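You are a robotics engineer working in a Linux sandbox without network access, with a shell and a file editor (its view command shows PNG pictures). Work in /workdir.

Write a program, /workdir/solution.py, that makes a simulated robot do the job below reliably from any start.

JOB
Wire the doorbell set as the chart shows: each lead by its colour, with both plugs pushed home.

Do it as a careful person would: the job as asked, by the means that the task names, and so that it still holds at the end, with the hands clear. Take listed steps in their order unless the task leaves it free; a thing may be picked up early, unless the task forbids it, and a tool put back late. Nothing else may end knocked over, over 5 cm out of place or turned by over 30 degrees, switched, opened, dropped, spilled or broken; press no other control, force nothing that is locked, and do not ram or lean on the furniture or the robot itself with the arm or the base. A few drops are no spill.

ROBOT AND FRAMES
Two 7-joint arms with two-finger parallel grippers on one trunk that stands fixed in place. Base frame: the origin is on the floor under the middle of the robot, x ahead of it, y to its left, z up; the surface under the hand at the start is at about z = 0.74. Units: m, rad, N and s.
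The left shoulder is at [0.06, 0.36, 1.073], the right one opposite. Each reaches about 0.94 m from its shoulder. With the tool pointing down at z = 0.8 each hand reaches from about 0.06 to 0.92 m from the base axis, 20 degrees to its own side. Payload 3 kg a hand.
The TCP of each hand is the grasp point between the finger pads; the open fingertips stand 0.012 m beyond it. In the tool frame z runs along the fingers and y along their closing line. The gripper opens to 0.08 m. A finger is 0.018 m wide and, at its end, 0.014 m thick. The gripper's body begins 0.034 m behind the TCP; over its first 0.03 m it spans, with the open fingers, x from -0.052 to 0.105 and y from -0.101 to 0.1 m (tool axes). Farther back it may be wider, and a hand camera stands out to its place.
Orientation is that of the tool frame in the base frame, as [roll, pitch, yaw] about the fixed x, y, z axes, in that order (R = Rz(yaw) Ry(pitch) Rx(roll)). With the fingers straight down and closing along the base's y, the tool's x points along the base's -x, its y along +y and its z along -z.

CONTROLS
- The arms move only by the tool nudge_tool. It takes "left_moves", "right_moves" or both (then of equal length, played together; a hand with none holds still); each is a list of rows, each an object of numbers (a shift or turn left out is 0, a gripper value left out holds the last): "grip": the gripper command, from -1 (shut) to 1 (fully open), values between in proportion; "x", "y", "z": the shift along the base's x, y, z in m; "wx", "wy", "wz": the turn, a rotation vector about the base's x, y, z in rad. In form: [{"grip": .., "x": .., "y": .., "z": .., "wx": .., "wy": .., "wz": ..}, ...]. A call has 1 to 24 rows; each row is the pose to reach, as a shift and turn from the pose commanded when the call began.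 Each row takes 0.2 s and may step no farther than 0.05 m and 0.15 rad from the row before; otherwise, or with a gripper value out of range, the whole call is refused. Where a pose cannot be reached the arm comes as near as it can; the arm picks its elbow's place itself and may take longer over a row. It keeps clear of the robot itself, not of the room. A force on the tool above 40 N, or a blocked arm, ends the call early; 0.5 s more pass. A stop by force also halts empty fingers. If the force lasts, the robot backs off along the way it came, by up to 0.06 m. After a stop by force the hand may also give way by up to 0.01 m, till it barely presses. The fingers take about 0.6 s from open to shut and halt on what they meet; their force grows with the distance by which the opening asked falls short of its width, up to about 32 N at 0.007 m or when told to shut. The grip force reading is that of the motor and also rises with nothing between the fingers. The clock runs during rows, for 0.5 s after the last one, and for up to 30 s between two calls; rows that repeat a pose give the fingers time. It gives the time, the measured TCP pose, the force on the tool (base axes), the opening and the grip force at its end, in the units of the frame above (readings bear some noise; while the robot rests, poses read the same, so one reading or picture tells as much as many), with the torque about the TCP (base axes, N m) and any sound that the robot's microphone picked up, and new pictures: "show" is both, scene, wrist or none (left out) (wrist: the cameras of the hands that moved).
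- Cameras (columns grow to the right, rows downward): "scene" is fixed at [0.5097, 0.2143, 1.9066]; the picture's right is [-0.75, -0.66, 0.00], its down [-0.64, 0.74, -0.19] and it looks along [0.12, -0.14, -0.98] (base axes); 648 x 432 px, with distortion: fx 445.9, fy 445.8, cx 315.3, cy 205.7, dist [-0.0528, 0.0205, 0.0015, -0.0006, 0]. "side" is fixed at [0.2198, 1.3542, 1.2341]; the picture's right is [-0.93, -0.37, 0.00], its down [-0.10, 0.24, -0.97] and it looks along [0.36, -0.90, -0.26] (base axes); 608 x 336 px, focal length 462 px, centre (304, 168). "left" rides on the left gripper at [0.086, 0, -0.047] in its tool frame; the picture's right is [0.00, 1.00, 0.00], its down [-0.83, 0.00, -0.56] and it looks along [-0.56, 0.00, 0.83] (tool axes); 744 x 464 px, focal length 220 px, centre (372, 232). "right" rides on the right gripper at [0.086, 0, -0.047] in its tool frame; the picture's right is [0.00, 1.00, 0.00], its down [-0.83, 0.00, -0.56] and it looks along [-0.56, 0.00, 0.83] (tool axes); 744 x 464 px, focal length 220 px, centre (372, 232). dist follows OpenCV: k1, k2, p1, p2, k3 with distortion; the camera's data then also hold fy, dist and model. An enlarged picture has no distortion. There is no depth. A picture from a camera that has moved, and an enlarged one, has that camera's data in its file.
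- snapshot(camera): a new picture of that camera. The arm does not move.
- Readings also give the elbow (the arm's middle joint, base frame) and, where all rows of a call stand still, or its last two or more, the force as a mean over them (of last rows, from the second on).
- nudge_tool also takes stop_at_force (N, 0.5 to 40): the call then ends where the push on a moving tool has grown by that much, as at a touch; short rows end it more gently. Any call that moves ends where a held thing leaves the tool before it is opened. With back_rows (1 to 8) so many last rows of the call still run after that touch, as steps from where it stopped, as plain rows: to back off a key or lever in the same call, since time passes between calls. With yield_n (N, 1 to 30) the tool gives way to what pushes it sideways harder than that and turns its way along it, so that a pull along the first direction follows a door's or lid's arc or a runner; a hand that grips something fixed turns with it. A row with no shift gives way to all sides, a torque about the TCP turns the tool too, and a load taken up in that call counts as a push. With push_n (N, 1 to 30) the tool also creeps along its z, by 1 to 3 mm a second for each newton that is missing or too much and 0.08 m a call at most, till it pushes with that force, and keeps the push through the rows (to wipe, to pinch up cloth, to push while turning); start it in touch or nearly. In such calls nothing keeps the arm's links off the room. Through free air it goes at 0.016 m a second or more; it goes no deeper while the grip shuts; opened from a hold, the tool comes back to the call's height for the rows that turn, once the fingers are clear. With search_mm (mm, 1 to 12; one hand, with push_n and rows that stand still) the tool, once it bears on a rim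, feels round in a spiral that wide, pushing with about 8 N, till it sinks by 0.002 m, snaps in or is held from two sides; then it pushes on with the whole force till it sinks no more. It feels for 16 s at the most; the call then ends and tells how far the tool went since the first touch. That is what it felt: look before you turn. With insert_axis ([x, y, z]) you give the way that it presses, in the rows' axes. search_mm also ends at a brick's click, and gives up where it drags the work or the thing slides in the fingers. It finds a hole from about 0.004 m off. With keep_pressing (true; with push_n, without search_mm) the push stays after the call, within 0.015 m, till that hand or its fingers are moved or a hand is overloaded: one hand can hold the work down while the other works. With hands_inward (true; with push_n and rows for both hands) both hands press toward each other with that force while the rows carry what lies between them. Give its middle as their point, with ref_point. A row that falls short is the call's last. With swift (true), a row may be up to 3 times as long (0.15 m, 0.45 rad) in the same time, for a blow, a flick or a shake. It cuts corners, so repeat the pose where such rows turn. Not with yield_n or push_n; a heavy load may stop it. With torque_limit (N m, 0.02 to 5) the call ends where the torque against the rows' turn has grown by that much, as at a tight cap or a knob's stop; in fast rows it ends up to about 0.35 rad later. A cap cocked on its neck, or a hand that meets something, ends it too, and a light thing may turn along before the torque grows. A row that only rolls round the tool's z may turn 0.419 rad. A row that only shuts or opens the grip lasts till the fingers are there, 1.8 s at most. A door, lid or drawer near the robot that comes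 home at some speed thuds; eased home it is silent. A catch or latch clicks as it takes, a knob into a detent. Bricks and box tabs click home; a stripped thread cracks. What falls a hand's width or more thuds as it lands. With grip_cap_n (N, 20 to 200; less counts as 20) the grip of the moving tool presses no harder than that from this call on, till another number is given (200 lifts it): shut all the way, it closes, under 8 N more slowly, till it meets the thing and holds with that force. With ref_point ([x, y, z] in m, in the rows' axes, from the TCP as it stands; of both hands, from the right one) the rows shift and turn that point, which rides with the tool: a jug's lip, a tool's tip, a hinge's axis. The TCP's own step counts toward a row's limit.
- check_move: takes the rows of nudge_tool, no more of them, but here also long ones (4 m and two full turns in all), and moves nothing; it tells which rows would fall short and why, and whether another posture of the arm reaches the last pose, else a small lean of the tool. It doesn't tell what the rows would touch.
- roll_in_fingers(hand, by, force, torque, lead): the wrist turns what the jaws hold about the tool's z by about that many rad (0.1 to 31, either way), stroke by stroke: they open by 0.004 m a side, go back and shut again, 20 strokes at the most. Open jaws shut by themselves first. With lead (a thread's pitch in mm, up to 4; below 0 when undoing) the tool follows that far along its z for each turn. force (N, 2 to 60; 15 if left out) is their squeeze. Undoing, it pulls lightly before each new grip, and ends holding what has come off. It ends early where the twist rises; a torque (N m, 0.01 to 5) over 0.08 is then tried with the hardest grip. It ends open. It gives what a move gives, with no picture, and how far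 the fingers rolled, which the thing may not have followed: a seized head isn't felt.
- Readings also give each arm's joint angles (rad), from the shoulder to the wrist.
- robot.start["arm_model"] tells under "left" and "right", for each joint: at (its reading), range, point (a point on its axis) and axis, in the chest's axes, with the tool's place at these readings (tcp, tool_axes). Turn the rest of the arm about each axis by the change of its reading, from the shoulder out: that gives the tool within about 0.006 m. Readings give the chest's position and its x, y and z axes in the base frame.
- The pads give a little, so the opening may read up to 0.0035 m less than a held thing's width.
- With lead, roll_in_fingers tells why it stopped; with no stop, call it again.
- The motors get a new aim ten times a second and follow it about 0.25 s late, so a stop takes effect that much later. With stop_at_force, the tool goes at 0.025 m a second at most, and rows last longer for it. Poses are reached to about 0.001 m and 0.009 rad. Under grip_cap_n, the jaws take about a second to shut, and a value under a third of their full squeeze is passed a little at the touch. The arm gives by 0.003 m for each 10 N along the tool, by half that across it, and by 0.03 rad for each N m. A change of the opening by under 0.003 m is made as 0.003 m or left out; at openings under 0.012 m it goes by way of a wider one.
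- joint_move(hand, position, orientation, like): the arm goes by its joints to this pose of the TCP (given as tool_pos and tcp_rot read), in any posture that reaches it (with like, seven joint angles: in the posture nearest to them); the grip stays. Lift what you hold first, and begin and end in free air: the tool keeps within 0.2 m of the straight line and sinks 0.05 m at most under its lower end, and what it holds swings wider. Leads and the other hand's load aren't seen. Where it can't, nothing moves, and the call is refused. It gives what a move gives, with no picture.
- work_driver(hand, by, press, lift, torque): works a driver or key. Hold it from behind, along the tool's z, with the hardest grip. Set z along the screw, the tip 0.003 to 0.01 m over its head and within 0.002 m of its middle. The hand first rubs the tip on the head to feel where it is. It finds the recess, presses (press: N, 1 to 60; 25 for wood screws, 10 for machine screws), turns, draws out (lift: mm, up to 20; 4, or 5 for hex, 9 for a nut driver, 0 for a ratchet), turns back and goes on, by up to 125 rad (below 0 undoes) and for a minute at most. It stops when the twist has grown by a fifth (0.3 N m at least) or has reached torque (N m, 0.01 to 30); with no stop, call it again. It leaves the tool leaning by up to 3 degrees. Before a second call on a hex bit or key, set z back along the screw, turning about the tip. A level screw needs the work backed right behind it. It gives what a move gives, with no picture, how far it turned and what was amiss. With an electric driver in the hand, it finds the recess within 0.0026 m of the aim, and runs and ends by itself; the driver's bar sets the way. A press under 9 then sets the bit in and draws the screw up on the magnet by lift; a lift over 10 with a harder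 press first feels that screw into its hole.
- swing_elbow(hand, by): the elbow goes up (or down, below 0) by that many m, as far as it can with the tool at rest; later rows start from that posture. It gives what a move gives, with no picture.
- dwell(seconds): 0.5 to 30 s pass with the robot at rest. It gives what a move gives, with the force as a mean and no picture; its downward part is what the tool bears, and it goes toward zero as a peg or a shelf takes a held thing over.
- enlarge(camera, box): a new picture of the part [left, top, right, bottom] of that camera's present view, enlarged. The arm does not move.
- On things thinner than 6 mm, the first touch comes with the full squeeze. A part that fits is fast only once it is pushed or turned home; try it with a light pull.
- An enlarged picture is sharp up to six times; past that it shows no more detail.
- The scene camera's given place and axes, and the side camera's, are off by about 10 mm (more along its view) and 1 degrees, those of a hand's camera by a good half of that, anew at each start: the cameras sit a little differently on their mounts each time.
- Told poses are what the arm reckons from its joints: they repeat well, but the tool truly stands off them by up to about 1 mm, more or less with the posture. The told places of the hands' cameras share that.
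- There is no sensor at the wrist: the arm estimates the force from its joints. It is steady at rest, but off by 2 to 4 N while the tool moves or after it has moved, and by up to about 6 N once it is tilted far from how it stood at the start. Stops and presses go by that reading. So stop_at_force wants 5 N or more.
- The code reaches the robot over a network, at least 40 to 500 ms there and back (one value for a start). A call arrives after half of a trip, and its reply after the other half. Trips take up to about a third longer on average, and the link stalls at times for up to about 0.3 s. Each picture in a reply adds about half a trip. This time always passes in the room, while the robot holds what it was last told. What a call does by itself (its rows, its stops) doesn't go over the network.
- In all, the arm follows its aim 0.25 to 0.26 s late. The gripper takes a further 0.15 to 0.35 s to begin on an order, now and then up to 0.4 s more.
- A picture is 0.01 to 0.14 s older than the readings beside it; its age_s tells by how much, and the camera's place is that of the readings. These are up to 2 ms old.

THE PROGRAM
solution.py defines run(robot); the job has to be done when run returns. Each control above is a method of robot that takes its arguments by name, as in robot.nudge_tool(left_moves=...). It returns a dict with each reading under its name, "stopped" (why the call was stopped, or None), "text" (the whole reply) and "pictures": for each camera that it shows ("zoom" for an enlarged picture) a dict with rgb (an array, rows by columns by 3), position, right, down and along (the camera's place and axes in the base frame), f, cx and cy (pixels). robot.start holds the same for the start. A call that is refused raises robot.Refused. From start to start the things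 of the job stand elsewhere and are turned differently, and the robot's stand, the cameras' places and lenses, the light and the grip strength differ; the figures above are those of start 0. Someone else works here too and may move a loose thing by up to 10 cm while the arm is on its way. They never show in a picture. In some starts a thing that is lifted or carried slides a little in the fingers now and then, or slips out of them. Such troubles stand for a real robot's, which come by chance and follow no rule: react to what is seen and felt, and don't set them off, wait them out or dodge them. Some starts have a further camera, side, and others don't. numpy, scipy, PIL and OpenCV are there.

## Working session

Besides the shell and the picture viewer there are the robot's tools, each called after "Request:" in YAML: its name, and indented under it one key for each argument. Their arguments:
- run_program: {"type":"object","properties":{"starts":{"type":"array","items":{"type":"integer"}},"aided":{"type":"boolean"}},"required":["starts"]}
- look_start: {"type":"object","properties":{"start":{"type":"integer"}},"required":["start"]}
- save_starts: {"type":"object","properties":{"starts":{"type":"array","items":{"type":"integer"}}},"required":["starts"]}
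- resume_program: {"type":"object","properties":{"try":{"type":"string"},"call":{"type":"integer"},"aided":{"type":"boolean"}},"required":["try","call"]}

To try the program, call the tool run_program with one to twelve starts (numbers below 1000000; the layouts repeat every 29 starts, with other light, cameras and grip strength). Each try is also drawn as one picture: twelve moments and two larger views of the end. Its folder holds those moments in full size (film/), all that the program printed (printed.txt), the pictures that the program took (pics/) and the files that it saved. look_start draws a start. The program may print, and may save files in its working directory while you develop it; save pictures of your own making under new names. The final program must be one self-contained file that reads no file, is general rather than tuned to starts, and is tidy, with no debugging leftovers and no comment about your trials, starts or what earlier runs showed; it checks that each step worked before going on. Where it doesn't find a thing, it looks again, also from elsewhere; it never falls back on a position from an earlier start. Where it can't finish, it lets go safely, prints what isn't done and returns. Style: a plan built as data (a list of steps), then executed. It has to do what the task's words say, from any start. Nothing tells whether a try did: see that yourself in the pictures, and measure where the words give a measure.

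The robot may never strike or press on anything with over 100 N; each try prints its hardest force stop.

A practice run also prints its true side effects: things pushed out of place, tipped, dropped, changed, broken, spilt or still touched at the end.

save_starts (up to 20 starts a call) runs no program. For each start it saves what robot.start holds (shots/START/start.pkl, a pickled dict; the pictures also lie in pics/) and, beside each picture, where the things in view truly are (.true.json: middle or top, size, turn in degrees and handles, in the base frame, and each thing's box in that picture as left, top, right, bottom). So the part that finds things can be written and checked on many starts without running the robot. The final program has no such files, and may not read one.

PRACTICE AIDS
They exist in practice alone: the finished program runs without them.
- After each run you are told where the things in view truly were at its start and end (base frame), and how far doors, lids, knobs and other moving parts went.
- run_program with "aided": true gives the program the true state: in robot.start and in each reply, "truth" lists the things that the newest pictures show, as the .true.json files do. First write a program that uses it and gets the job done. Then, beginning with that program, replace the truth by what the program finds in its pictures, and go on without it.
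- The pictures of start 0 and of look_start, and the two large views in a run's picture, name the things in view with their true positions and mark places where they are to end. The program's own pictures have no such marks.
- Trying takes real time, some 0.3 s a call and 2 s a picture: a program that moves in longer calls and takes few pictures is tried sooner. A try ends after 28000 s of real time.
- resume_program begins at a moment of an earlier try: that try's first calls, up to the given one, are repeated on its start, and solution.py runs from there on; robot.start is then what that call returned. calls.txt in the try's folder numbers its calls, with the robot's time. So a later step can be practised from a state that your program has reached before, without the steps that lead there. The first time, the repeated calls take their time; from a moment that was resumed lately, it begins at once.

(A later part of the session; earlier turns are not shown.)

```bash
mkdir -p /workdir/src; cd /workdir; cat > src/a_head.py <<'EOF'
"""Wire the doorbell set as its chart shows.

The hands first calibrate their cameras on the brass rings of the sockets and read the chart. The
plan is then one step for each lead and a closing check of all plugs.

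A pose is (x, y, z, yaw, pitch) in the base frame. A plug's frame has its origin in the middle of
the body and x toward the pin. A hand's frame has its origin at the TCP, x away from the camera,
y along the closing line and z from the fingertips to the wrist.
"""
import itertools

import cv2
import numpy as np
from scipy import ndimage
from scipy.optimize import least_squares, linear_sum_assignment
from scipy.spatial.transform import Rotation

TABLE_Z = 0.74
SOCKET_HEIGHT = 0.030
SOCKET_COUNT = 8
RING_RADIUS = 0.0104
BOX_HALF_WIDTH, BOX_DEPTH, BOX_HEIGHT = 0.038, 0.11, 0.068
PLUG_HALF_LENGTH, PLUG_HALF_WIDTH, PIN_LENGTH = 0.015, 0.0075, 0.010
LEAD_LENGTH = 0.5
COLOURS = ("red", "green", "blue", "white")

SIDES = {"left": 1, "right": -1}
OPENING = 0.030
TOOL_TO_HAND = np.diag([-1.0, 1.0, -1.0])


class Failure(Exception):
    """A move or a check did not turn out as planned."""


# ---------------------------------------------------------------- geometry

def axes_of(pose):
    """The rotation matrix of a pose."""
    cy, sy, cp, sp = np.cos(pose[3]), np.sin(pose[3]), np.cos(pose[4]), np.sin(pose[4])
    return np.array([[cy * cp, -sy, -cy * sp], [sy * cp, cy, -sy * sp], [sp, 0.0, cp]])


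def placed(pose, points):
    """Points given in the frame of a pose, in the base frame."""
    return np.asarray(points) @ axes_of(pose).T + pose[:3]


def moved(pose, x=0.0, y=0.0, z=0.0, yaw=0.0, pitch=0.0):
    return np.asarray(pose, float) + (x, y, z, yaw, pitch)


def wrapped(angle):
    return (angle + np.pi) % (2 * np.pi) - np.pi


def grid(xs, ys, zs):
    """All combinations of the coordinates, with the given ones that vary as leading axes."""
    return np.squeeze(np.stack(np.meshgrid(xs, ys, zs, indexing="ij"), -1)).astype(float)


class View:
    """A picture of a hand's camera. `fix` is the camera's shift and turn from its told place."""

    def __init__(self, picture, fix):
        self.rgb = np.asarray(picture["rgb"], np.float32)
        self.focal = picture["f"]
        self.centre = np.array([picture["cx"], picture["cy"]])
        self.told_origin = np.array(picture["position"], float)
        told = np.column_stack([picture["right"], picture["down"], picture["along"]])
        self.told_axes = Rotation.from_matrix(told).as_matrix()
        self.correct(fix)

    def correct(self, fix):
        self.origin = self.told_origin + self.told_axes @ fix[:3]
        self.axes = self.told_axes @ Rotation.from_rotvec(fix[3:]).as_matrix()

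    def project(self, points):
        local = (np.asarray(points) - self.origin) @ self.axes
        return self.centre + self.focal * local[..., :2] / np.maximum(local[..., 2:], 1e-3)

    def read(self, image, pixels, outside=0.0):
        """The values of an image at fractional pixels."""
        flat = (pixels.reshape(-1, 2) - 0.5).astype(np.float32)
        rows = np.resize(flat, (len(flat) // 1024 + 1, 1024, 2))
        values = cv2.remap(image, rows, None, cv2.INTER_LINEAR, borderValue=(outside,) * 4)
        return values.reshape(len(rows) * 1024, -1)[:len(flat)].reshape(pixels.shape[:-1] + image.shape[2:])

    def sample(self, image, points, outside=0.0):
        """The values of an image where points of the room show in it."""
        return self.read(image, self.project(points), outside)

    def cover(self, solids, margin=0):
        """The mask of the pixels covered by convex solids, each given by its corners."""
        mask = np.zeros(self.rgb.shape[:2], np.uint8)
        for corners in solids:
            pixels = np.clip(self.project(corners).reshape(-1, 2) - 0.5, -2e4, 2e4)
            cv2.fillConvexPoly(mask, cv2.convexHull(np.round(pixels).astype(np.int32)), 1)
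        return cv2.dilate(mask, np.ones((2 * margin + 1,) * 2, np.uint8)) > 0


EOF
cat > src/b_robot.py <<'EOF'
# ---------------------------------------------------------------- the robot

class Rig:
    """The two arms and their cameras, worked in terms of poses."""

    def __init__(self, robot):
        self.robot = robot
        self.reply = robot.start
        self.sounds = []
        self.fix = {hand: np.zeros(6) for hand in SIDES}
        self.shoulder, self.wide, self.mount = {}, {}, {}
        for hand in SIDES:
            joint = robot.start["arm_model"][hand]["point"][0]
            self.shoulder[hand] = np.add(robot.start["chest position"], joint)
            self.wide[hand] = wide = View(robot.start["pictures"][hand], self.fix[hand])
            axes, tcp = self.axes(hand), self.pose(hand)[:3]
            self.mount[hand] = (axes.T @ (wide.origin - tcp), axes.T @ wide.axes)

    def axes(self, hand):
        return Rotation.from_euler("xyz", self.reply[hand + "_tcp_rot"]).as_matrix() @ TOOL_TO_HAND

    def pose(self, hand):
        """The measured pose, its yaw unwrapped the way the wrist is wound."""
        axes, tcp = self.axes(hand), self.reply[hand + "_tool_pos"]
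        wound = self.bearing(hand, tcp) + SIDES[hand] * self.reply[hand + "_joint angles"][6]
        yaw = wound + wrapped(np.arctan2(-axes[0, 1], axes[1, 1]) - wound)
        return np.array([*tcp, yaw, np.arctan2(axes[2, 0], axes[2, 2])])

    def gap(self, hand):
        return self.reply[hand + "_finger_gap"]

    def bearing(self, hand, point):
        return np.arctan2(point[1] - self.shoulder[hand][1], point[0] - self.shoulder[hand][0])

    def camera_in_hand(self, hand):
        """The calibrated place and axes of the camera in the hand's frame."""
        (origin, axes), fix = self.mount[hand], self.fix[hand]
        return origin + axes @ fix[:3], axes @ Rotation.from_rotvec(fix[3:]).as_matrix()

    def within_reach(self, hand, pose):
        """The pose with the yaw at which the wrist can take it, or None if the arm cannot."""
        side, bearing = SIDES[hand], self.bearing(hand, pose)
        wrist_turn = wrapped(side * (pose[3] - bearing) + 0.75) - 0.75
        flange = (placed(pose, (0, 0, 0.207)) - self.shoulder[hand]) @ axes_of(pose)
        stretch = np.hypot(np.hypot(flange[0], flange[1]) - 0.088, flange[2])
        if stretch > 0.70 or not -3.3 < wrist_turn < 1.85:
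            return None
        return np.array([*pose[:3], bearing + side * wrist_turn, pose[4]])

    def nudge(self, **arguments):
        self.reply = self.robot.nudge_tool(**arguments)
        self.sounds += [line for line in self.reply["text"].splitlines() if line.startswith("heard")]
        return self.reply["stopped"]

    def move(self, paths, step=0.04, opening=None, show="none", **options):
        """Lead each hand of `paths` through its poses, all at once. Returns why it stopped early, if so."""
        legs = {hand: np.array([self.pose(hand), *poses]) for hand, poses in paths.items()}
        tracks = {}
        for hand, poses in legs.items():
            tracks[hand] = []
            for start, end in zip(poses, poses[1:]):
                size = max(np.linalg.norm((end - start)[:3]) / step, np.linalg.norm((end - start)[3:]) / 0.11)
                tracks[hand] += list(np.linspace(start, end, int(size) + 2)[1:])
        count = max(map(len, tracks.values())) + 1
        base = {hand: (legs[hand][0, :3], self.axes(hand)) for hand in paths}
        for first in range(0, count, 22):
            moves = {}
            for hand, track in tracks.items():
                poses = (track + [track[-1]] * count)[first:min(first + 22, count)]
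                moves[hand + "_moves"] = [self.row(base[hand], pose, opening) for pose in poses]
                base[hand] = (poses[-1][:3], axes_of(poses[-1]))
            stopped = self.nudge(show=show if first + 22 >= count else "none", **moves, **options)
            if stopped:
                return stopped
        return None

    @staticmethod
    def row(base, pose, opening):
        turn = Rotation.from_matrix(axes_of(pose) @ base[1].T).as_rotvec()
        row = dict(zip(("x", "y", "z", "wx", "wy", "wz"), map(float, (*(pose[:3] - base[0]), *turn))))
        return row if opening is None else dict(row, grip=opening / 0.04 - 1)

    def go(self, paths, **options):
        """Move through free air and make sure that the hands arrive."""
        stopped = self.move(paths, **options)
        for hand, poses in paths.items():
            error = np.abs(self.pose(hand) - poses[-1])
            if stopped or error[:3].max() > 0.006 or error[3:].max() > 0.06:
                raise Failure(f"the {hand} hand did not arrive ({stopped or 'out of reach'})")

    def open_to(self, hand, opening):
        self.nudge(**{hand + "_moves": [{"grip": opening / 0.04 - 1}]})

    def view(self, hand, picture):
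        view = View(picture, self.fix[hand])
        view.hand, view.hand_pose, view.gap = hand, self.pose(hand), self.gap(hand)
        return view

    def look_from(self, poses, **options):
        """Bring each hand of `poses` to its pose and return the wide views from there."""
        stopped = self.move({hand: [pose] for hand, pose in poses.items()}, show="wrist", **options)
        if stopped:
            raise Failure(f"the hands were stopped on the way to look ({stopped})")
        return [self.view(hand, self.reply["pictures"][hand]) for hand in poses]

    def close_up(self, hand, point, zoom):
        """An enlarged view around a point, from where the hand stands."""
        wide, (origin, axes) = self.wide[hand], self.camera_in_hand(hand)
        local = ((np.asarray(point) - self.pose(hand)[:3]) @ self.axes(hand) - origin) @ axes
        size = np.array(wide.rgb.shape[1::-1])
        half = size / (2 * zoom)
        middle = np.clip(wide.centre + wide.focal * local[:2] / local[2], half, size - half)
        box = [int(round(edge)) for edge in (*(middle - half), *(middle + half))]
        return self.view(hand, self.robot.enlarge(camera=hand, box=box)["pictures"]["zoom"])


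EOF
cat > src/c_sockets.py <<'EOF'
# ---------------------------------------------------------------- sockets and camera calibration

def brassiness(view):
    return view.rgb @ np.array([0.5, 0.7, -0.4], np.float32)


def fit_ring(view, brass, centre):
    """The centre of the ring near `centre`, its distance judged by its size, or None if it is no ring."""
    angles = np.linspace(0, 2 * np.pi, 48, endpoint=False)
    spokes = np.column_stack([0 * angles, np.cos(angles), np.sin(angles)])
    design = np.column_stack([spokes[:, 1:], np.ones(len(angles))])
    radii = np.arange(0.006, 0.0145, 0.0002)
    for _ in range(3):
        profiles = view.sample(brass, centre + spokes[:, None] * radii[:, None])
        fall = -ndimage.gaussian_filter1d(profiles, 2, axis=1, order=1)
        weight = np.maximum(fall - 0.5 * fall.max(1, keepdims=True), 0) + 1e-9
        edge = weight @ radii / weight.sum(1)
        good = np.ones(len(edge), bool)
        for _ in range(4):
            circle = np.linalg.lstsq(design[good], edge[good], rcond=None)[0]
            error = np.abs(design @ circle - edge)
            good = error < max(0.0003, 2 * np.median(error))
        centre = view.origin + (centre + (0, *circle[:2]) - view.origin) * RING_RADIUS / circle[2]
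    return centre if np.percentile(error, 85) < 0.0005 else None


def find_rings(view, face_xs):
    """The centres of the socket rings on upright faces near the planes x = face_xs."""
    radius = np.hypot(*np.mgrid[-14:15, -14:15]) * 0.001
    template = cv2.GaussianBlur(((radius < RING_RADIUS) & (radius > 0.003)).astype(np.float32), (0, 0), 1.0)
    brass, height, rings = brassiness(view), TABLE_Z + SOCKET_HEIGHT, []
    for x in face_xs:
        plane = grid(x, np.arange(-0.7, 0.7, 0.001), height + np.arange(-0.045, 0.045, 0.001))
        match = cv2.matchTemplate(view.sample(brass, plane), template, cv2.TM_CCOEFF_NORMED)
        for i, j in zip(*np.nonzero((match == ndimage.maximum_filter(match, 15)) & (match > 0.72))):
            ring = fit_ring(view, brass, plane[i + 14, j + 14])
            if ring is not None and abs(ring[2] - height) < 0.03:
                if all(abs(ring[1] - other[1]) > 0.02 for other in rings):
                    rings.append(ring)
    return rings


def adjust(sightings, fix):
    """Bundle adjustment: the sockets' centres and the cameras' fixes that explain the sightings.

    A sighting is a view and the pixel of a ring in it; `sightings` has a list of them for each socket.
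    Returns the centres, the fixes and, for each sighting, its error in pixels.
    """
    hands = list(fix)
    flat = [(index, view, pixel) for index, group in enumerate(sightings) for view, pixel, _ in group]
    socket = np.array([index for index, _, _ in flat])
    camera = np.array([hands.index(view.hand) for _, view, _ in flat])
    origins = np.array([view.told_origin for _, view, _ in flat])
    axes = np.array([view.told_axes for _, view, _ in flat])
    focal = np.array([[view.focal] for _, view, _ in flat])
    seen = np.array([pixel - view.centre for _, view, pixel in flat])

    def errors(unknown):
        fixes, centres = unknown[:12].reshape(2, 6)[camera], unknown[12:].reshape(-1, 3)[socket]
        local = np.einsum("nij,ni->nj", axes, centres - origins) - fixes[:, :3]
        local = Rotation.from_rotvec(-fixes[:, 3:]).apply(local)
        return np.append(focal * local[:, :2] / local[:, 2:] - seen, unknown[:12] * 10)

    guess = [np.median([ring for _, _, ring in group], axis=0) for group in sightings]
    start = np.concatenate([fix[hand] for hand in hands] + guess)
    best = least_squares(errors, start, x_scale=0.001, loss="soft_l1", f_scale=0.3)
    error = np.linalg.norm(best.fun[:-12].reshape(-1, 2), axis=1)
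    return best.x[12:].reshape(-1, 3), dict(zip(hands, best.x[:12].reshape(2, 6))), error


def group_rings(views, face_x, tolerance):
    """The rings in the views, grouped by socket from right to left; those seen only once are dropped."""
    found = [(view, view.project(ring), ring) for view in views
             for ring in find_rings(view, [face_x]) if abs(ring[0] - face_x) < 2 * tolerance]
    found.sort(key=lambda sighting: sighting[2][1])
    groups = []
    for sighting in found:
        if not groups or sighting[2][1] - np.median([ring[1] for _, _, ring in groups[-1]]) > tolerance:
            groups.append([])
        groups[-1].append(sighting)
    return [group for group in groups if len(group) > 1]


def find_sockets(rig):
    """Look at the row of sockets from several poses and calibrate both cameras on them.

    Returns the sockets' centres, from right to left, and the views.
    """
    for x, y, z in ((0.52, 0.2, 0.92), (0.58, 0.3, 0.92), (0.46, 0.25, 0.95)):
        views = rig.look_from({hand: (x, side * y, z, 0, 0.5) for hand, side in SIDES.items()}, opening=OPENING)
        rings = np.array([ring for view in views for ring in find_rings(view, np.arange(0.6, 0.95, 0.02))])
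        if len(rings) >= 6:
            break
    else:
        raise Failure("the sockets were not found")
    face_x = np.median(rings[:, 0])
    along = rings[np.abs(rings[:, 0] - face_x) < 0.03, 1]
    middle_y = (along.min() + along.max()) / 2

    rounds = [[(-0.13, 0.20, 0.88, 0.0, 0.8), (-0.12, 0.19, 0.87, 0.6, 0.4), (-0.11, 0.20, 0.87, 0.0, 0.2),
               (-0.11, 0.28, 0.87, -0.6, 0.4), (-0.12, 0.30, 0.87, 0.0, 0.5)],
              [(-0.16, 0.35, 0.86, 0.3, 0.5), (-0.16, 0.17, 0.86, -0.3, 0.5)],
              [(-0.10, 0.24, 0.88, 0.2, 0.4), (-0.20, 0.22, 0.86, 0.0, 0.3)]]
    for poses in rounds:
        for x, y, z, yaw, pitch in poses:
            views += rig.look_from({hand: (face_x + x, middle_y + side * y, z, side * yaw, pitch)
                                    for hand, side in SIDES.items()})
        for tolerance in (0.025, 0.008):
            groups = group_rings(views, face_x, tolerance)
            if not groups:
                raise Failure("the sockets were not found again")
            sockets, rig.fix, error = adjust(groups, rig.fix)
            face_x = np.median(sockets[:, 0])
            for view in views:
                view.correct(rig.fix[view.hand])
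        if len(sockets) == SOCKET_COUNT and np.percentile(error, 90) < 1.0:
            return sockets, views
    raise Failure(f"{len(sockets)} sockets were found instead of {SOCKET_COUNT}")


EOF
cat > src/dev_rec.py <<'EOF'

class _Rec:
    def __init__(s, robot):
        import pickle
        s._r = robot; s.start = robot.start; s.Refused = robot.Refused; s.log = [('start', {}, s._strip(robot.start))]
    @staticmethod
    def _strip(rep):
        rep = dict(rep)
        rep['pictures'] = {c: {k: v for k, v in p.items() if k != 'rgb'} for c, p in rep.get('pictures', {}).items()}
        return rep
    def __getattr__(s, name):
        def call(**kw):
            rep = getattr(s._r, name)(**kw)
            s.log.append((name, kw, s._strip(rep)))
            return rep
        return call
    def save(s):
        import pickle
        pickle.dump(s.log, open('log.pkl', 'wb'))
EOF
cat > src/x_collect.py <<'EOF'

def run(robot):
    import pickle
    np.set_printoptions(precision=4, suppress=True, linewidth=200)
    rec=_Rec(robot)
    try:
        rig=Rig(rec)
        S,views=find_sockets(rig)
        print(S.T); print(rig.fix)
        X=S[:,0].mean(); Y=S[:,1].mean()
        pickle.dump((S,rig.fix),open('cal.pkl','wb'))
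        rig.look_from({h:(X-0.13,Y+s*0.2,0.97,0,0.85) for h,s in SIDES.items()})
        rig.close_up('left',(X+0.22,Y,0.87),2.0)
        rig.look_from({h:(X-0.082,Y+s*0.22,0.94,0,-0.3) for h,s in SIDES.items()})
        truth=[t for t in rig.reply['truth'] if 'plug' in t['name']]
        for hand,cols in (('left',('white','blue')),('right',('red','green'))):
            o='right' if hand=='left' else 'left'; s=SIDES[hand]
            rig.move({o:[(0.42,Y-s*0.42,1.05,0,0)]})
            for c in cols:
                P=np.array(min([t['centre'] for t in truth if t['name']==c+' plug'],key=lambda p:p[0]))
                yaw=-s*1.3
                rig.move({hand:[(P[0],P[1]-s*0.04,0.89,yaw,0.0)]})
                rig.close_up(hand,P,2.5)
                rig.move({hand:[(P[0],P[1],0.86,yaw,0.33)]})
                rig.close_up(hand,P,2.5)
            rig.move({hand:[(P[0],P[1],0.95,yaw,0.33)]})
    finally:
        rec.save()
EOF
cat src/a_head.py src/b_robot.py src/c_sockets.py src/dev_rec.py src/x_collect.py > solution.py
```

```text
(no output)
```

Request:
run_program:
  starts: [0,3,4,8,15,16,20,23]
  aided: true

```text
start 0: the program crashed; ended at 27 s after 10 calls; force stops 0; side effects: none; picture: runs/007_start0/film.png
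truly, at the start (base frame, m): green lead middle [0.745, -0.171, 0.767]; green plug middle [0.675, -0.05, 0.747], turned 40.0 degrees; green plug middle [0.717, -0.022, 0.747], turned 39.0 degrees; white lead middle [0.639, 0.138, 0.743]; white plug middle [0.568, -0.006, 0.747], turned 154.0 degrees; white plug middle [0.603, 0.003, 0.747], turned 137.0 degrees; blue lead middle [0.775, 0.352, 0.744]; blue plug middle [0.92, 0.557, 0.748], turned -37.0 degrees; blue plug middle [0.748, 0.102, 0.747], turned -173.0 degrees; red lead middle [0.587, -0.32, 0.743]; red plug middle [0.626, -0.172, 0.747], turned 149.0 degrees; red plug middle [0.672, -0.192, 0.747], turned 141.0 degrees
truly, at the end (base frame, m): green lead middle [0.745, -0.171, 0.767]; green plug middle [0.675, -0.05, 0.747], turned 40.0 degrees; green plug middle [0.717, -0.022, 0.747], turned 39.0 degrees; white lead middle [0.639, 0.138, 0.743]; white plug middle [0.568, -0.006, 0.747], turned 154.0 degrees; white plug middle [0.603, 0.003, 0.747], turned 137.0 degrees; blue lead middle [0.775, 0.352, 0.744]; blue plug middle [0.92, 0.557, 0.748], turned -37.0 degrees; blue plug middle [0.748, 0.102, 0.747], turned -173.0 degrees; red lead middle [0.587, -0.32, 0.743]; red plug middle [0.626, -0.172, 0.747], turned 149.0 degrees; red plug middle [0.672, -0.192, 0.747], turned 141.0 degrees
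Traceback (most recent call last):
  File "solution.py", line 364, in run
    S,views=find_sockets(rig)
            ~~~~~~~~~~~~^^^^^
  File "solution.py", line 335, in find_sockets
    raise Failure(f"{len(sockets)} sockets were found instead of {SOCKET_COUNT}")
<run_path>.Failure: 11 sockets were found instead of 8

start 3: the program crashed; ended at 26 s after 10 calls; force stops 0; side effects: none; picture: runs/007_start3/film.png
truly, at the start (base frame, m): green lead middle [0.401, -0.48, 0.739]; green plug middle [0.469, -0.343, 0.748], turned -35.0 degrees; green plug middle [0.509, -0.372, 0.748], turned -35.0 degrees; white lead middle [0.45, -0.004, 0.743]; white plug middle [0.511, -0.145, 0.747], turned -154.0 degrees; white plug middle [0.553, -0.118, 0.747], turned -154.0 degrees; blue lead middle [0.619, 0.185, 0.743]; blue plug middle [0.583, 0.035, 0.747], turned 167.0 degrees; blue plug middle [0.633, 0.032, 0.747], turned 12.0 degrees; red lead middle [0.607, -0.372, 0.743]; red plug middle [0.566, -0.224, 0.747], turned 179.0 degrees; red plug middle [0.616, -0.219, 0.747], turned 171.0 degrees
truly, at the end (base frame, m): green lead middle [0.401, -0.48, 0.739]; green plug middle [0.469, -0.343, 0.748], turned -35.0 degrees; green plug middle [0.509, -0.372, 0.748], turned -35.0 degrees; white lead middle [0.45, -0.004, 0.743]; white plug middle [0.511, -0.145, 0.747], turned -154.0 degrees; white plug middle [0.553, -0.118, 0.747], turned -154.0 degrees; blue lead middle [0.619, 0.185, 0.743]; blue plug middle [0.583, 0.035, 0.747], turned 167.0 degrees; blue plug middle [0.633, 0.032, 0.747], turned 12.0 degrees; red lead middle [0.607, -0.372, 0.743]; red plug middle [0.566, -0.224, 0.747], turned 179.0 degrees; red plug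 middle [0.616, -0.219, 0.747], turned 171.0 degrees
Traceback (most recent call last):
  File "solution.py", line 364, in run
    S,views=find_sockets(rig)
            ~~~~~~~~~~~~^^^^^
  File "solution.py", line 335, in find_sockets
    raise Failure(f"{len(sockets)} sockets were found instead of {SOCKET_COUNT}")
<run_path>.Failure: 12 sockets were found instead of 8

start 4: the program crashed; ended at 33 s after 10 calls; force stops 0; side effects: none; picture: runs/007_start4/film.png
truly, at the start (base frame, m): green lead middle [0.531, -0.464, 0.744]; green plug middle [0.507, -0.311, 0.747], turned 51.0 degrees; green plug middle [0.573, -0.315, 0.747], turned 8.0 degrees; white lead middle [0.475, 0.129, 0.743]; white plug middle [0.441, -0.021, 0.747], turned 170.0 degrees; white plug middle [0.491, -0.024, 0.747], turned 16.0 degrees; blue lead middle [0.634, 0.033, 0.743]; blue plug middle [0.584, -0.105, 0.747], turned 152.0 degrees; blue plug middle [0.63, -0.124, 0.747], turned -14.0 degrees; red lead middle [0.569, -0.349, 0.743]; red plug middle [0.505, -0.215, 0.747], turned 16.0 degrees; red plug middle [0.552, -0.193, 0.747], turned -171.0 degrees; wiring chart middle [0.914, -0.009, 0.873], turned -90.0 degrees
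truly, at the end (base frame, m): green lead middle [0.531, -0.464, 0.744]; green plug middle [0.507, -0.311, 0.747], turned 51.0 degrees; green plug middle [0.573, -0.315, 0.747], turned 8.0 degrees; white lead middle [0.475, 0.129, 0.743]; white plug middle [0.441, -0.021, 0.747], turned 170.0 degrees; white plug middle [0.491, -0.024, 0.747], turned 16.0 degrees; blue lead middle [0.634, 0.033, 0.743]; blue plug middle [0.584, -0.105, 0.747], turned 152.0 degrees; blue plug middle [0.63, -0.124, 0.747], turned -14.0 degrees; red lead middle [0.569, -0.349, 0.743]; red plug middle [0.505, -0.215, 0.747], turned 16.0 degrees; red plug middle [0.552, -0.193, 0.747], turned -171.0 degrees
Traceback (most recent call last):
  File "solution.py", line 364, in run
    S,views=find_sockets(rig)
            ~~~~~~~~~~~~^^^^^
  File "solution.py", line 335, in find_sockets
    raise Failure(f"{len(sockets)} sockets were found instead of {SOCKET_COUNT}")
<run_path>.Failure: 14 sockets were found instead of 8

start 8: the program crashed; ended at 32 s after 10 calls; force stops 0; side effects: none; picture: runs/007_start8/film.png
truly, at the start (base frame, m): green lead middle [0.561, -0.235, 0.743]; green plug middle [0.557, -0.116, 0.747], turned -153.0 degrees; green plug middle [0.599, -0.088, 0.747], turned 40.0 degrees; white lead middle [0.503, 0.115, 0.744]; white plug middle [0.458, -0.034, 0.747], turned -2.0 degrees; white plug middle [0.508, -0.037, 0.747], turned 2.0 degrees; blue lead middle [0.549, 0.165, 0.744]; blue plug middle [0.555, 0.012, 0.747], turned -177.0 degrees; blue plug middle [0.604, 0.021, 0.747], turned 26.0 degrees; red lead middle [0.601, -0.391, 0.743]; red plug middle [0.584, -0.238, 0.747], turned 171.0 degrees; red plug middle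 [0.634, -0.241, 0.747], turned 163.0 degrees
truly, at the end (base frame, m): green lead middle [0.561, -0.235, 0.743]; green plug middle [0.557, -0.116, 0.747], turned -153.0 degrees; green plug middle [0.599, -0.088, 0.747], turned 40.0 degrees; white lead middle [0.503, 0.115, 0.744]; white plug middle [0.458, -0.034, 0.747], turned -2.0 degrees; white plug middle [0.508, -0.037, 0.747], turned 2.0 degrees; blue lead middle [0.549, 0.165, 0.744]; blue plug middle [0.555, 0.012, 0.747], turned -177.0 degrees; blue plug middle [0.604, 0.021, 0.747], turned 26.0 degrees; red lead middle [0.601, -0.391, 0.743]; red plug middle [0.584, -0.238, 0.747], turned 171.0 degrees; red plug middle [0.634, -0.241, 0.747], turned 163.0 degrees
Traceback (most recent call last):
  File "solution.py", line 364, in run
    S,views=find_sockets(rig)
            ~~~~~~~~~~~~^^^^^
  File "solution.py", line 335, in find_sockets
    raise Failure(f"{len(sockets)} sockets were found instead of {SOCKET_COUNT}")
<run_path>.Failure: 16 sockets were found instead of 8

start 15: the program ran to its end; ended at 55 s after 29 calls; force stops 0; side effects: none; picture: runs/007_start15/film.png
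truly, at the start (base frame, m): green lead middle [0.598, -0.298, 0.743]; green plug middle [0.524, -0.164, 0.747], turned -168.0 degrees; green plug middle [0.571, -0.147, 0.747], turned 32.0 degrees; white lead middle [0.463, 0.052, 0.743]; white plug middle [0.43, -0.099, 0.747], turned 170.0 degrees; white plug middle [0.48, -0.101, 0.747], turned 17.0 degrees; blue lead middle [0.546, 0.216, 0.743]; blue plug middle [0.575, 0.065, 0.747], turned -170.0 degrees; blue plug middle [0.622, 0.082, 0.747], turned 35.0 degrees; red lead middle [0.603, -0.446, 0.743]; red plug middle [0.537, -0.315, 0.747], turned -156.0 degrees; red plug middle [0.583, -0.29, 0.747], turned -159.0 degrees
truly, at the end (base frame, m): green lead middle [0.598, -0.298, 0.743]; green plug middle [0.524, -0.164, 0.747], turned -168.0 degrees; green plug middle [0.571, -0.147, 0.747], turned 32.0 degrees; white lead middle [0.463, 0.052, 0.743]; white plug middle [0.43, -0.099, 0.747], turned 170.0 degrees; white plug middle [0.48, -0.101, 0.747], turned 17.0 degrees; blue lead middle [0.546, 0.216, 0.743]; blue plug middle [0.575, 0.065, 0.747], turned -170.0 degrees; blue plug middle [0.622, 0.082, 0.747], turned 35.0 degrees; red lead middle [0.603, -0.446, 0.743]; red plug middle [0.537, -0.315, 0.747], turned -156.0 degrees; red plug middle [0.583, -0.29, 0.747], turned -159.0 degrees; wiring chart middle [0.926, -0.155, 0.873], turned -95.0 degrees
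[[ 0.6777  0.6776  0.678   0.6784  0.6786  0.6787  0.6791  0.6796]
 [-0.4899 -0.3497 -0.2142 -0.1582 -0.1022 -0.0459  0.0901  0.2306]
 [ 0.7702  0.7706  0.7707  0.7707  0.7707  0.7708  0.7708  0.7708]]
{'left': array([ 0.001 , -0.0025, -0.0076,  0.0059,  0.0016,  0.0092]), 'right': array([-0.0011, -0.0043,  0.0086,  0.0079,  0.0072, -0.0058])}

start 16: the program crashed; ended at 33 s after 10 calls; force stops 0; side effects: none; picture: runs/007_start16/film.png
truly, at the start (base frame, m): green lead middle [0.591, -0.057, 0.744]; green plug middle [0.604, 0.068, 0.747], turned -171.0 degrees; green plug middle [0.652, 0.081, 0.747], turned 22.0 degrees; white lead middle [0.581, 0.312, 0.743]; white plug middle [0.521, 0.171, 0.747], turned 159.0 degrees; white plug middle [0.57, 0.159, 0.747], turned 6.0 degrees; blue lead middle [0.68, 0.359, 0.743]; blue plug middle [0.659, 0.206, 0.747], turned 172.0 degrees; blue plug middle [0.709, 0.208, 0.747], turned 18.0 degrees; red lead middle [0.609, -0.187, 0.743]; red plug middle [0.628, -0.035, 0.747], turned 157.0 degrees; red plug middle [0.676, -0.049, 0.747], turned 150.0 degrees
truly, at the end (base frame, m): green lead middle [0.591, -0.057, 0.744]; green plug middle [0.604, 0.068, 0.747], turned -171.0 degrees; green plug middle [0.652, 0.081, 0.747], turned 22.0 degrees; white lead middle [0.581, 0.312, 0.743]; white plug middle [0.521, 0.171, 0.747], turned 159.0 degrees; white plug middle [0.57, 0.159, 0.747], turned 6.0 degrees; blue lead middle [0.68, 0.359, 0.743]; blue plug middle [0.659, 0.206, 0.747], turned 172.0 degrees; blue plug middle [0.709, 0.208, 0.747], turned 18.0 degrees; red lead middle [0.609, -0.187, 0.743]; red plug middle [0.628, -0.035, 0.747], turned 157.0 degrees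; red plug middle [0.676, -0.049, 0.747], turned 150.0 degrees
Traceback (most recent call last):
  File "solution.py", line 364, in run
    S,views=find_sockets(rig)
            ~~~~~~~~~~~~^^^^^
  File "solution.py", line 335, in find_sockets
    raise Failure(f"{len(sockets)} sockets were found instead of {SOCKET_COUNT}")
<run_path>.Failure: 11 sockets were found instead of 8

start 20: the program crashed; ended at 26 s after 10 calls; force stops 0; side effects: none; picture: runs/007_start20/film.png
truly, at the start (base frame, m): green lead middle [0.61, -0.155, 0.743]; green plug middle [0.54, -0.017, 0.747], turned -169.0 degrees; green plug middle [0.589, -0.004, 0.747], turned 44.0 degrees; white lead middle [0.766, 0.124, 0.768]; white plug middle [0.65, 0.035, 0.747], turned 137.0 degrees; white plug middle [0.69, 0.005, 0.747], turned 136.0 degrees; blue lead middle [0.598, 0.288, 0.743]; blue plug middle [0.672, 0.153, 0.747], turned -152.0 degrees; blue plug middle [0.711, 0.184, 0.747], turned 54.0 degrees; red lead middle [0.693, -0.307, 0.743]; red plug middle [0.679, -0.152, 0.747], turned 178.0 degrees; red plug middle [0.723, -0.162, 0.747], turned 10.0 degrees
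truly, at the end (base frame, m): green lead middle [0.61, -0.155, 0.743]; green plug middle [0.54, -0.017, 0.747], turned -169.0 degrees; green plug middle [0.589, -0.004, 0.747], turned 44.0 degrees; white lead middle [0.766, 0.124, 0.768]; white plug middle [0.65, 0.035, 0.747], turned 137.0 degrees; white plug middle [0.69, 0.005, 0.747], turned 136.0 degrees; blue lead middle [0.598, 0.288, 0.743]; blue plug middle [0.672, 0.153, 0.747], turned -152.0 degrees; blue plug middle [0.711, 0.184, 0.747], turned 54.0 degrees; red lead middle [0.693, -0.307, 0.743]; red plug middle [0.679, -0.152, 0.747], turned 178.0 degrees; red plug middle [0.723, -0.162, 0.747], turned 10.0 degrees
Traceback (most recent call last):
  File "solution.py", line 364, in run
    S,views=find_sockets(rig)
            ~~~~~~~~~~~~^^^^^
  File "solution.py", line 335, in find_sockets
    raise Failure(f"{len(sockets)} sockets were found instead of {SOCKET_COUNT}")
<run_path>.Failure: 15 sockets were found instead of 8

start 23: the program crashed; ended at 32 s after 10 calls; force stops 0; side effects: none; picture: runs/007_start23/film.png
truly, at the start (base frame, m): green lead middle [0.632, -0.26, 0.743]; green plug middle [0.604, -0.129, 0.747], turned -156.0 degrees; green plug middle [0.647, -0.104, 0.747], turned 37.0 degrees; white lead middle [0.435, -0.009, 0.719]; white plug middle [0.461, -0.158, 0.747], turned -157.0 degrees; white plug middle [0.509, -0.132, 0.747], turned -150.0 degrees; blue lead middle [0.7, 0.176, 0.743]; blue plug middle [0.659, 0.039, 0.747], turned 148.0 degrees; blue plug middle [0.705, 0.018, 0.747], turned -10.0 degrees; red lead middle [0.691, -0.411, 0.743]; red plug middle [0.656, -0.262, 0.747], turned 178.0 degrees; red plug middle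 [0.705, -0.257, 0.747], turned 174.0 degrees
truly, at the end (base frame, m): green lead middle [0.632, -0.26, 0.743]; green plug middle [0.604, -0.129, 0.747], turned -156.0 degrees; green plug middle [0.647, -0.104, 0.747], turned 37.0 degrees; white lead middle [0.435, -0.009, 0.719]; white plug middle [0.461, -0.158, 0.747], turned -157.0 degrees; white plug middle [0.509, -0.132, 0.747], turned -150.0 degrees; blue lead middle [0.7, 0.176, 0.743]; blue plug middle [0.659, 0.039, 0.747], turned 148.0 degrees; blue plug middle [0.705, 0.018, 0.747], turned -10.0 degrees; red lead middle [0.691, -0.411, 0.743]; red plug middle [0.656, -0.262, 0.747], turned 178.0 degrees; red plug middle [0.705, -0.257, 0.747], turned 174.0 degrees
Traceback (most recent call last):
  File "solution.py", line 364, in run
    S,views=find_sockets(rig)
            ~~~~~~~~~~~~^^^^^
  File "solution.py", line 335, in find_sockets
    raise Failure(f"{len(sockets)} sockets were found instead of {SOCKET_COUNT}")
<run_path>.Failure: 11 sockets were found instead of 8
```

```bash
cd /workdir && ls && ls runs && wc -l src/* && cat src/a_head.py src/b_robot.py
```

```text
base.py
cal1_left.pkl
cal1_right.pkl
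g.py
m.py
mont.py
pics
runs
shots
solution.py
src
start0
t1.py
t2.py
t3.py
t4.py
tr.py
view
003_start1
004_start1
005_start1
006_start1
007_start0
007_start15
007_start16
007_start20
007_start23
007_start3
007_start4
007_start8
  101 src/a_head.py
  116 src/b_robot.py
  120 src/c_sockets.py
   19 src/dev_rec.py
   28 src/x_collect.py
  384 total
"""Wire the doorbell set as its chart shows.

The hands first calibrate their cameras on the brass rings of the sockets and read the chart. The
plan is then one step for each lead and a closing check of all plugs.

A pose is (x, y, z, yaw, pitch) in the base frame. A plug's frame has its origin in the middle of
the body and x toward the pin. A hand's frame has its origin at the TCP, x away from the camera,
y along the closing line and z from the fingertips to the wrist.
"""
import itertools

import cv2
import numpy as np
from scipy import ndimage
from scipy.optimize import least_squares, linear_sum_assignment
from scipy.spatial.transform import Rotation

TABLE_Z = 0.74
SOCKET_HEIGHT = 0.030
SOCKET_COUNT = 8
RING_RADIUS = 0.0104
BOX_HALF_WIDTH, BOX_DEPTH, BOX_HEIGHT = 0.038, 0.11, 0.068
PLUG_HALF_LENGTH, PLUG_HALF_WIDTH, PIN_LENGTH = 0.015, 0.0075, 0.010
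LEAD_LENGTH = 0.5
COLOURS = ("red", "green", "blue", "white")

SIDES = {"left": 1, "right": -1}
OPENING = 0.030
TOOL_TO_HAND = np.diag([-1.0, 1.0, -1.0])


class Failure(Exception):
    """A move or a check did not turn out as planned."""


# ---------------------------------------------------------------- geometry

def axes_of(pose):
    """The rotation matrix of a pose."""
    cy, sy, cp, sp = np.cos(pose[3]), np.sin(pose[3]), np.cos(pose[4]), np.sin(pose[4])
    return np.array([[cy * cp, -sy, -cy * sp], [sy * cp, cy, -sy * sp], [sp, 0.0, cp]])


def placed(pose, points):
    """Points given in the frame of a pose, in the base frame."""
    return np.asarray(points) @ axes_of(pose).T + pose[:3]


def moved(pose, x=0.0, y=0.0, z=0.0, yaw=0.0, pitch=0.0):
    return np.asarray(pose, float) + (x, y, z, yaw, pitch)


def wrapped(angle):
    return (angle + np.pi) % (2 * np.pi) - np.pi


def grid(xs, ys, zs):
    """All combinations of the coordinates, with the given ones that vary as leading axes."""
    return np.squeeze(np.stack(np.meshgrid(xs, ys, zs, indexing="ij"), -1)).astype(float)


class View:
    """A picture of a hand's camera. `fix` is the camera's shift and turn from its told place."""

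    def __init__(self, picture, fix):
        self.rgb = np.asarray(picture["rgb"], np.float32)
        self.focal = picture["f"]
        self.centre = np.array([picture["cx"], picture["cy"]])
        self.told_origin = np.array(picture["position"], float)
        told = np.column_stack([picture["right"], picture["down"], picture["along"]])
        self.told_axes = Rotation.from_matrix(told).as_matrix()
        self.correct(fix)

    def correct(self, fix):
        self.origin = self.told_origin + self.told_axes @ fix[:3]
        self.axes = self.told_axes @ Rotation.from_rotvec(fix[3:]).as_matrix()

    def project(self, points):
        local = (np.asarray(points) - self.origin) @ self.axes
        return self.centre + self.focal * local[..., :2] / np.maximum(local[..., 2:], 1e-3)

    def read(self, image, pixels, outside=0.0):
        """The values of an image at fractional pixels."""
        flat = (pixels.reshape(-1, 2) - 0.5).astype(np.float32)
        rows = np.resize(flat, (len(flat) // 1024 + 1, 1024, 2))
        values = cv2.remap(image, rows, None, cv2.INTER_LINEAR, borderValue=(outside,) * 4)
        return values.reshape(len(rows) * 1024, -1)[:len(flat)].reshape(pixels.shape[:-1] + image.shape[2:])

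    def sample(self, image, points, outside=0.0):
        """The values of an image where points of the room show in it."""
        return self.read(image, self.project(points), outside)

    def cover(self, solids, margin=0):
        """The mask of the pixels covered by convex solids, each given by its corners."""
        mask = np.zeros(self.rgb.shape[:2], np.uint8)
        for corners in solids:
            pixels = np.clip(self.project(corners).reshape(-1, 2) - 0.5, -2e4, 2e4)
            cv2.fillConvexPoly(mask, cv2.convexHull(np.round(pixels).astype(np.int32)), 1)
        return cv2.dilate(mask, np.ones((2 * margin + 1,) * 2, np.uint8)) > 0


# ---------------------------------------------------------------- the robot

class Rig:
    """The two arms and their cameras, worked in terms of poses."""

    def __init__(self, robot):
        self.robot = robot
        self.reply = robot.start
        self.sounds = []
        self.fix = {hand: np.zeros(6) for hand in SIDES}
        self.shoulder, self.wide, self.mount = {}, {}, {}
        for hand in SIDES:
            joint = robot.start["arm_model"][hand]["point"][0]
            self.shoulder[hand] = np.add(robot.start["chest position"], joint)
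            self.wide[hand] = wide = View(robot.start["pictures"][hand], self.fix[hand])
            axes, tcp = self.axes(hand), self.pose(hand)[:3]
            self.mount[hand] = (axes.T @ (wide.origin - tcp), axes.T @ wide.axes)

    def axes(self, hand):
        return Rotation.from_euler("xyz", self.reply[hand + "_tcp_rot"]).as_matrix() @ TOOL_TO_HAND

    def pose(self, hand):
        """The measured pose, its yaw unwrapped the way the wrist is wound."""
        axes, tcp = self.axes(hand), self.reply[hand + "_tool_pos"]
        wound = self.bearing(hand, tcp) + SIDES[hand] * self.reply[hand + "_joint angles"][6]
        yaw = wound + wrapped(np.arctan2(-axes[0, 1], axes[1, 1]) - wound)
        return np.array([*tcp, yaw, np.arctan2(axes[2, 0], axes[2, 2])])

    def gap(self, hand):
        return self.reply[hand + "_finger_gap"]

    def bearing(self, hand, point):
        return np.arctan2(point[1] - self.shoulder[hand][1], point[0] - self.shoulder[hand][0])

    def camera_in_hand(self, hand):
        """The calibrated place and axes of the camera in the hand's frame."""
        (origin, axes), fix = self.mount[hand], self.fix[hand]
        return origin + axes @ fix[:3], axes @ Rotation.from_rotvec(fix[3:]).as_matrix()

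    def within_reach(self, hand, pose):
        """The pose with the yaw at which the wrist can take it, or None if the arm cannot."""
        side, bearing = SIDES[hand], self.bearing(hand, pose)
        wrist_turn = wrapped(side * (pose[3] - bearing) + 0.75) - 0.75
        flange = (placed(pose, (0, 0, 0.207)) - self.shoulder[hand]) @ axes_of(pose)
        stretch = np.hypot(np.hypot(flange[0], flange[1]) - 0.088, flange[2])
        if stretch > 0.70 or not -3.3 < wrist_turn < 1.85:
            return None
        return np.array([*pose[:3], bearing + side * wrist_turn, pose[4]])

    def nudge(self, **arguments):
        self.reply = self.robot.nudge_tool(**arguments)
        self.sounds += [line for line in self.reply["text"].splitlines() if line.startswith("heard")]
        return self.reply["stopped"]

    def move(self, paths, step=0.04, opening=None, show="none", **options):
        """Lead each hand of `paths` through its poses, all at once. Returns why it stopped early, if so."""
        legs = {hand: np.array([self.pose(hand), *poses]) for hand, poses in paths.items()}
        tracks = {}
        for hand, poses in legs.items():
            tracks[hand] = []
            for start, end in zip(poses, poses[1:]):
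                size = max(np.linalg.norm((end - start)[:3]) / step, np.linalg.norm((end - start)[3:]) / 0.11)
                tracks[hand] += list(np.linspace(start, end, int(size) + 2)[1:])
        count = max(map(len, tracks.values())) + 1
        base = {hand: (legs[hand][0, :3], self.axes(hand)) for hand in paths}
        for first in range(0, count, 22):
            moves = {}
            for hand, track in tracks.items():
                poses = (track + [track[-1]] * count)[first:min(first + 22, count)]
                moves[hand + "_moves"] = [self.row(base[hand], pose, opening) for pose in poses]
                base[hand] = (poses[-1][:3], axes_of(poses[-1]))
            stopped = self.nudge(show=show if first + 22 >= count else "none", **moves, **options)
            if stopped:
                return stopped
        return None

    @staticmethod
    def row(base, pose, opening):
        turn = Rotation.from_matrix(axes_of(pose) @ base[1].T).as_rotvec()
        row = dict(zip(("x", "y", "z", "wx", "wy", "wz"), map(float, (*(pose[:3] - base[0]), *turn))))
        return row if opening is None else dict(row, grip=opening / 0.04 - 1)

    def go(self, paths, **options):
        """Move through free air and make sure that the hands arrive."""
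        stopped = self.move(paths, **options)
        for hand, poses in paths.items():
            error = np.abs(self.pose(hand) - poses[-1])
            if stopped or error[:3].max() > 0.006 or error[3:].max() > 0.06:
                raise Failure(f"the {hand} hand did not arrive ({stopped or 'out of reach'})")

    def open_to(self, hand, opening):
        self.nudge(**{hand + "_moves": [{"grip": opening / 0.04 - 1}]})

    def view(self, hand, picture):
        view = View(picture, self.fix[hand])
        view.hand, view.hand_pose, view.gap = hand, self.pose(hand), self.gap(hand)
        return view

    def look_from(self, poses, **options):
        """Bring each hand of `poses` to its pose and return the wide views from there."""
        stopped = self.move({hand: [pose] for hand, pose in poses.items()}, show="wrist", **options)
        if stopped:
            raise Failure(f"the hands were stopped on the way to look ({stopped})")
        return [self.view(hand, self.reply["pictures"][hand]) for hand in poses]

    def close_up(self, hand, point, zoom):
        """An enlarged view around a point, from where the hand stands."""
        wide, (origin, axes) = self.wide[hand], self.camera_in_hand(hand)
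        local = ((np.asarray(point) - self.pose(hand)[:3]) @ self.axes(hand) - origin) @ axes
        size = np.array(wide.rgb.shape[1::-1])
        half = size / (2 * zoom)
        middle = np.clip(wide.centre + wide.focal * local[:2] / local[2], half, size - half)
        box = [int(round(edge)) for edge in (*(middle - half), *(middle + half))]
        return self.view(hand, self.robot.enlarge(camera=hand, box=box)["pictures"]["zoom"])
```

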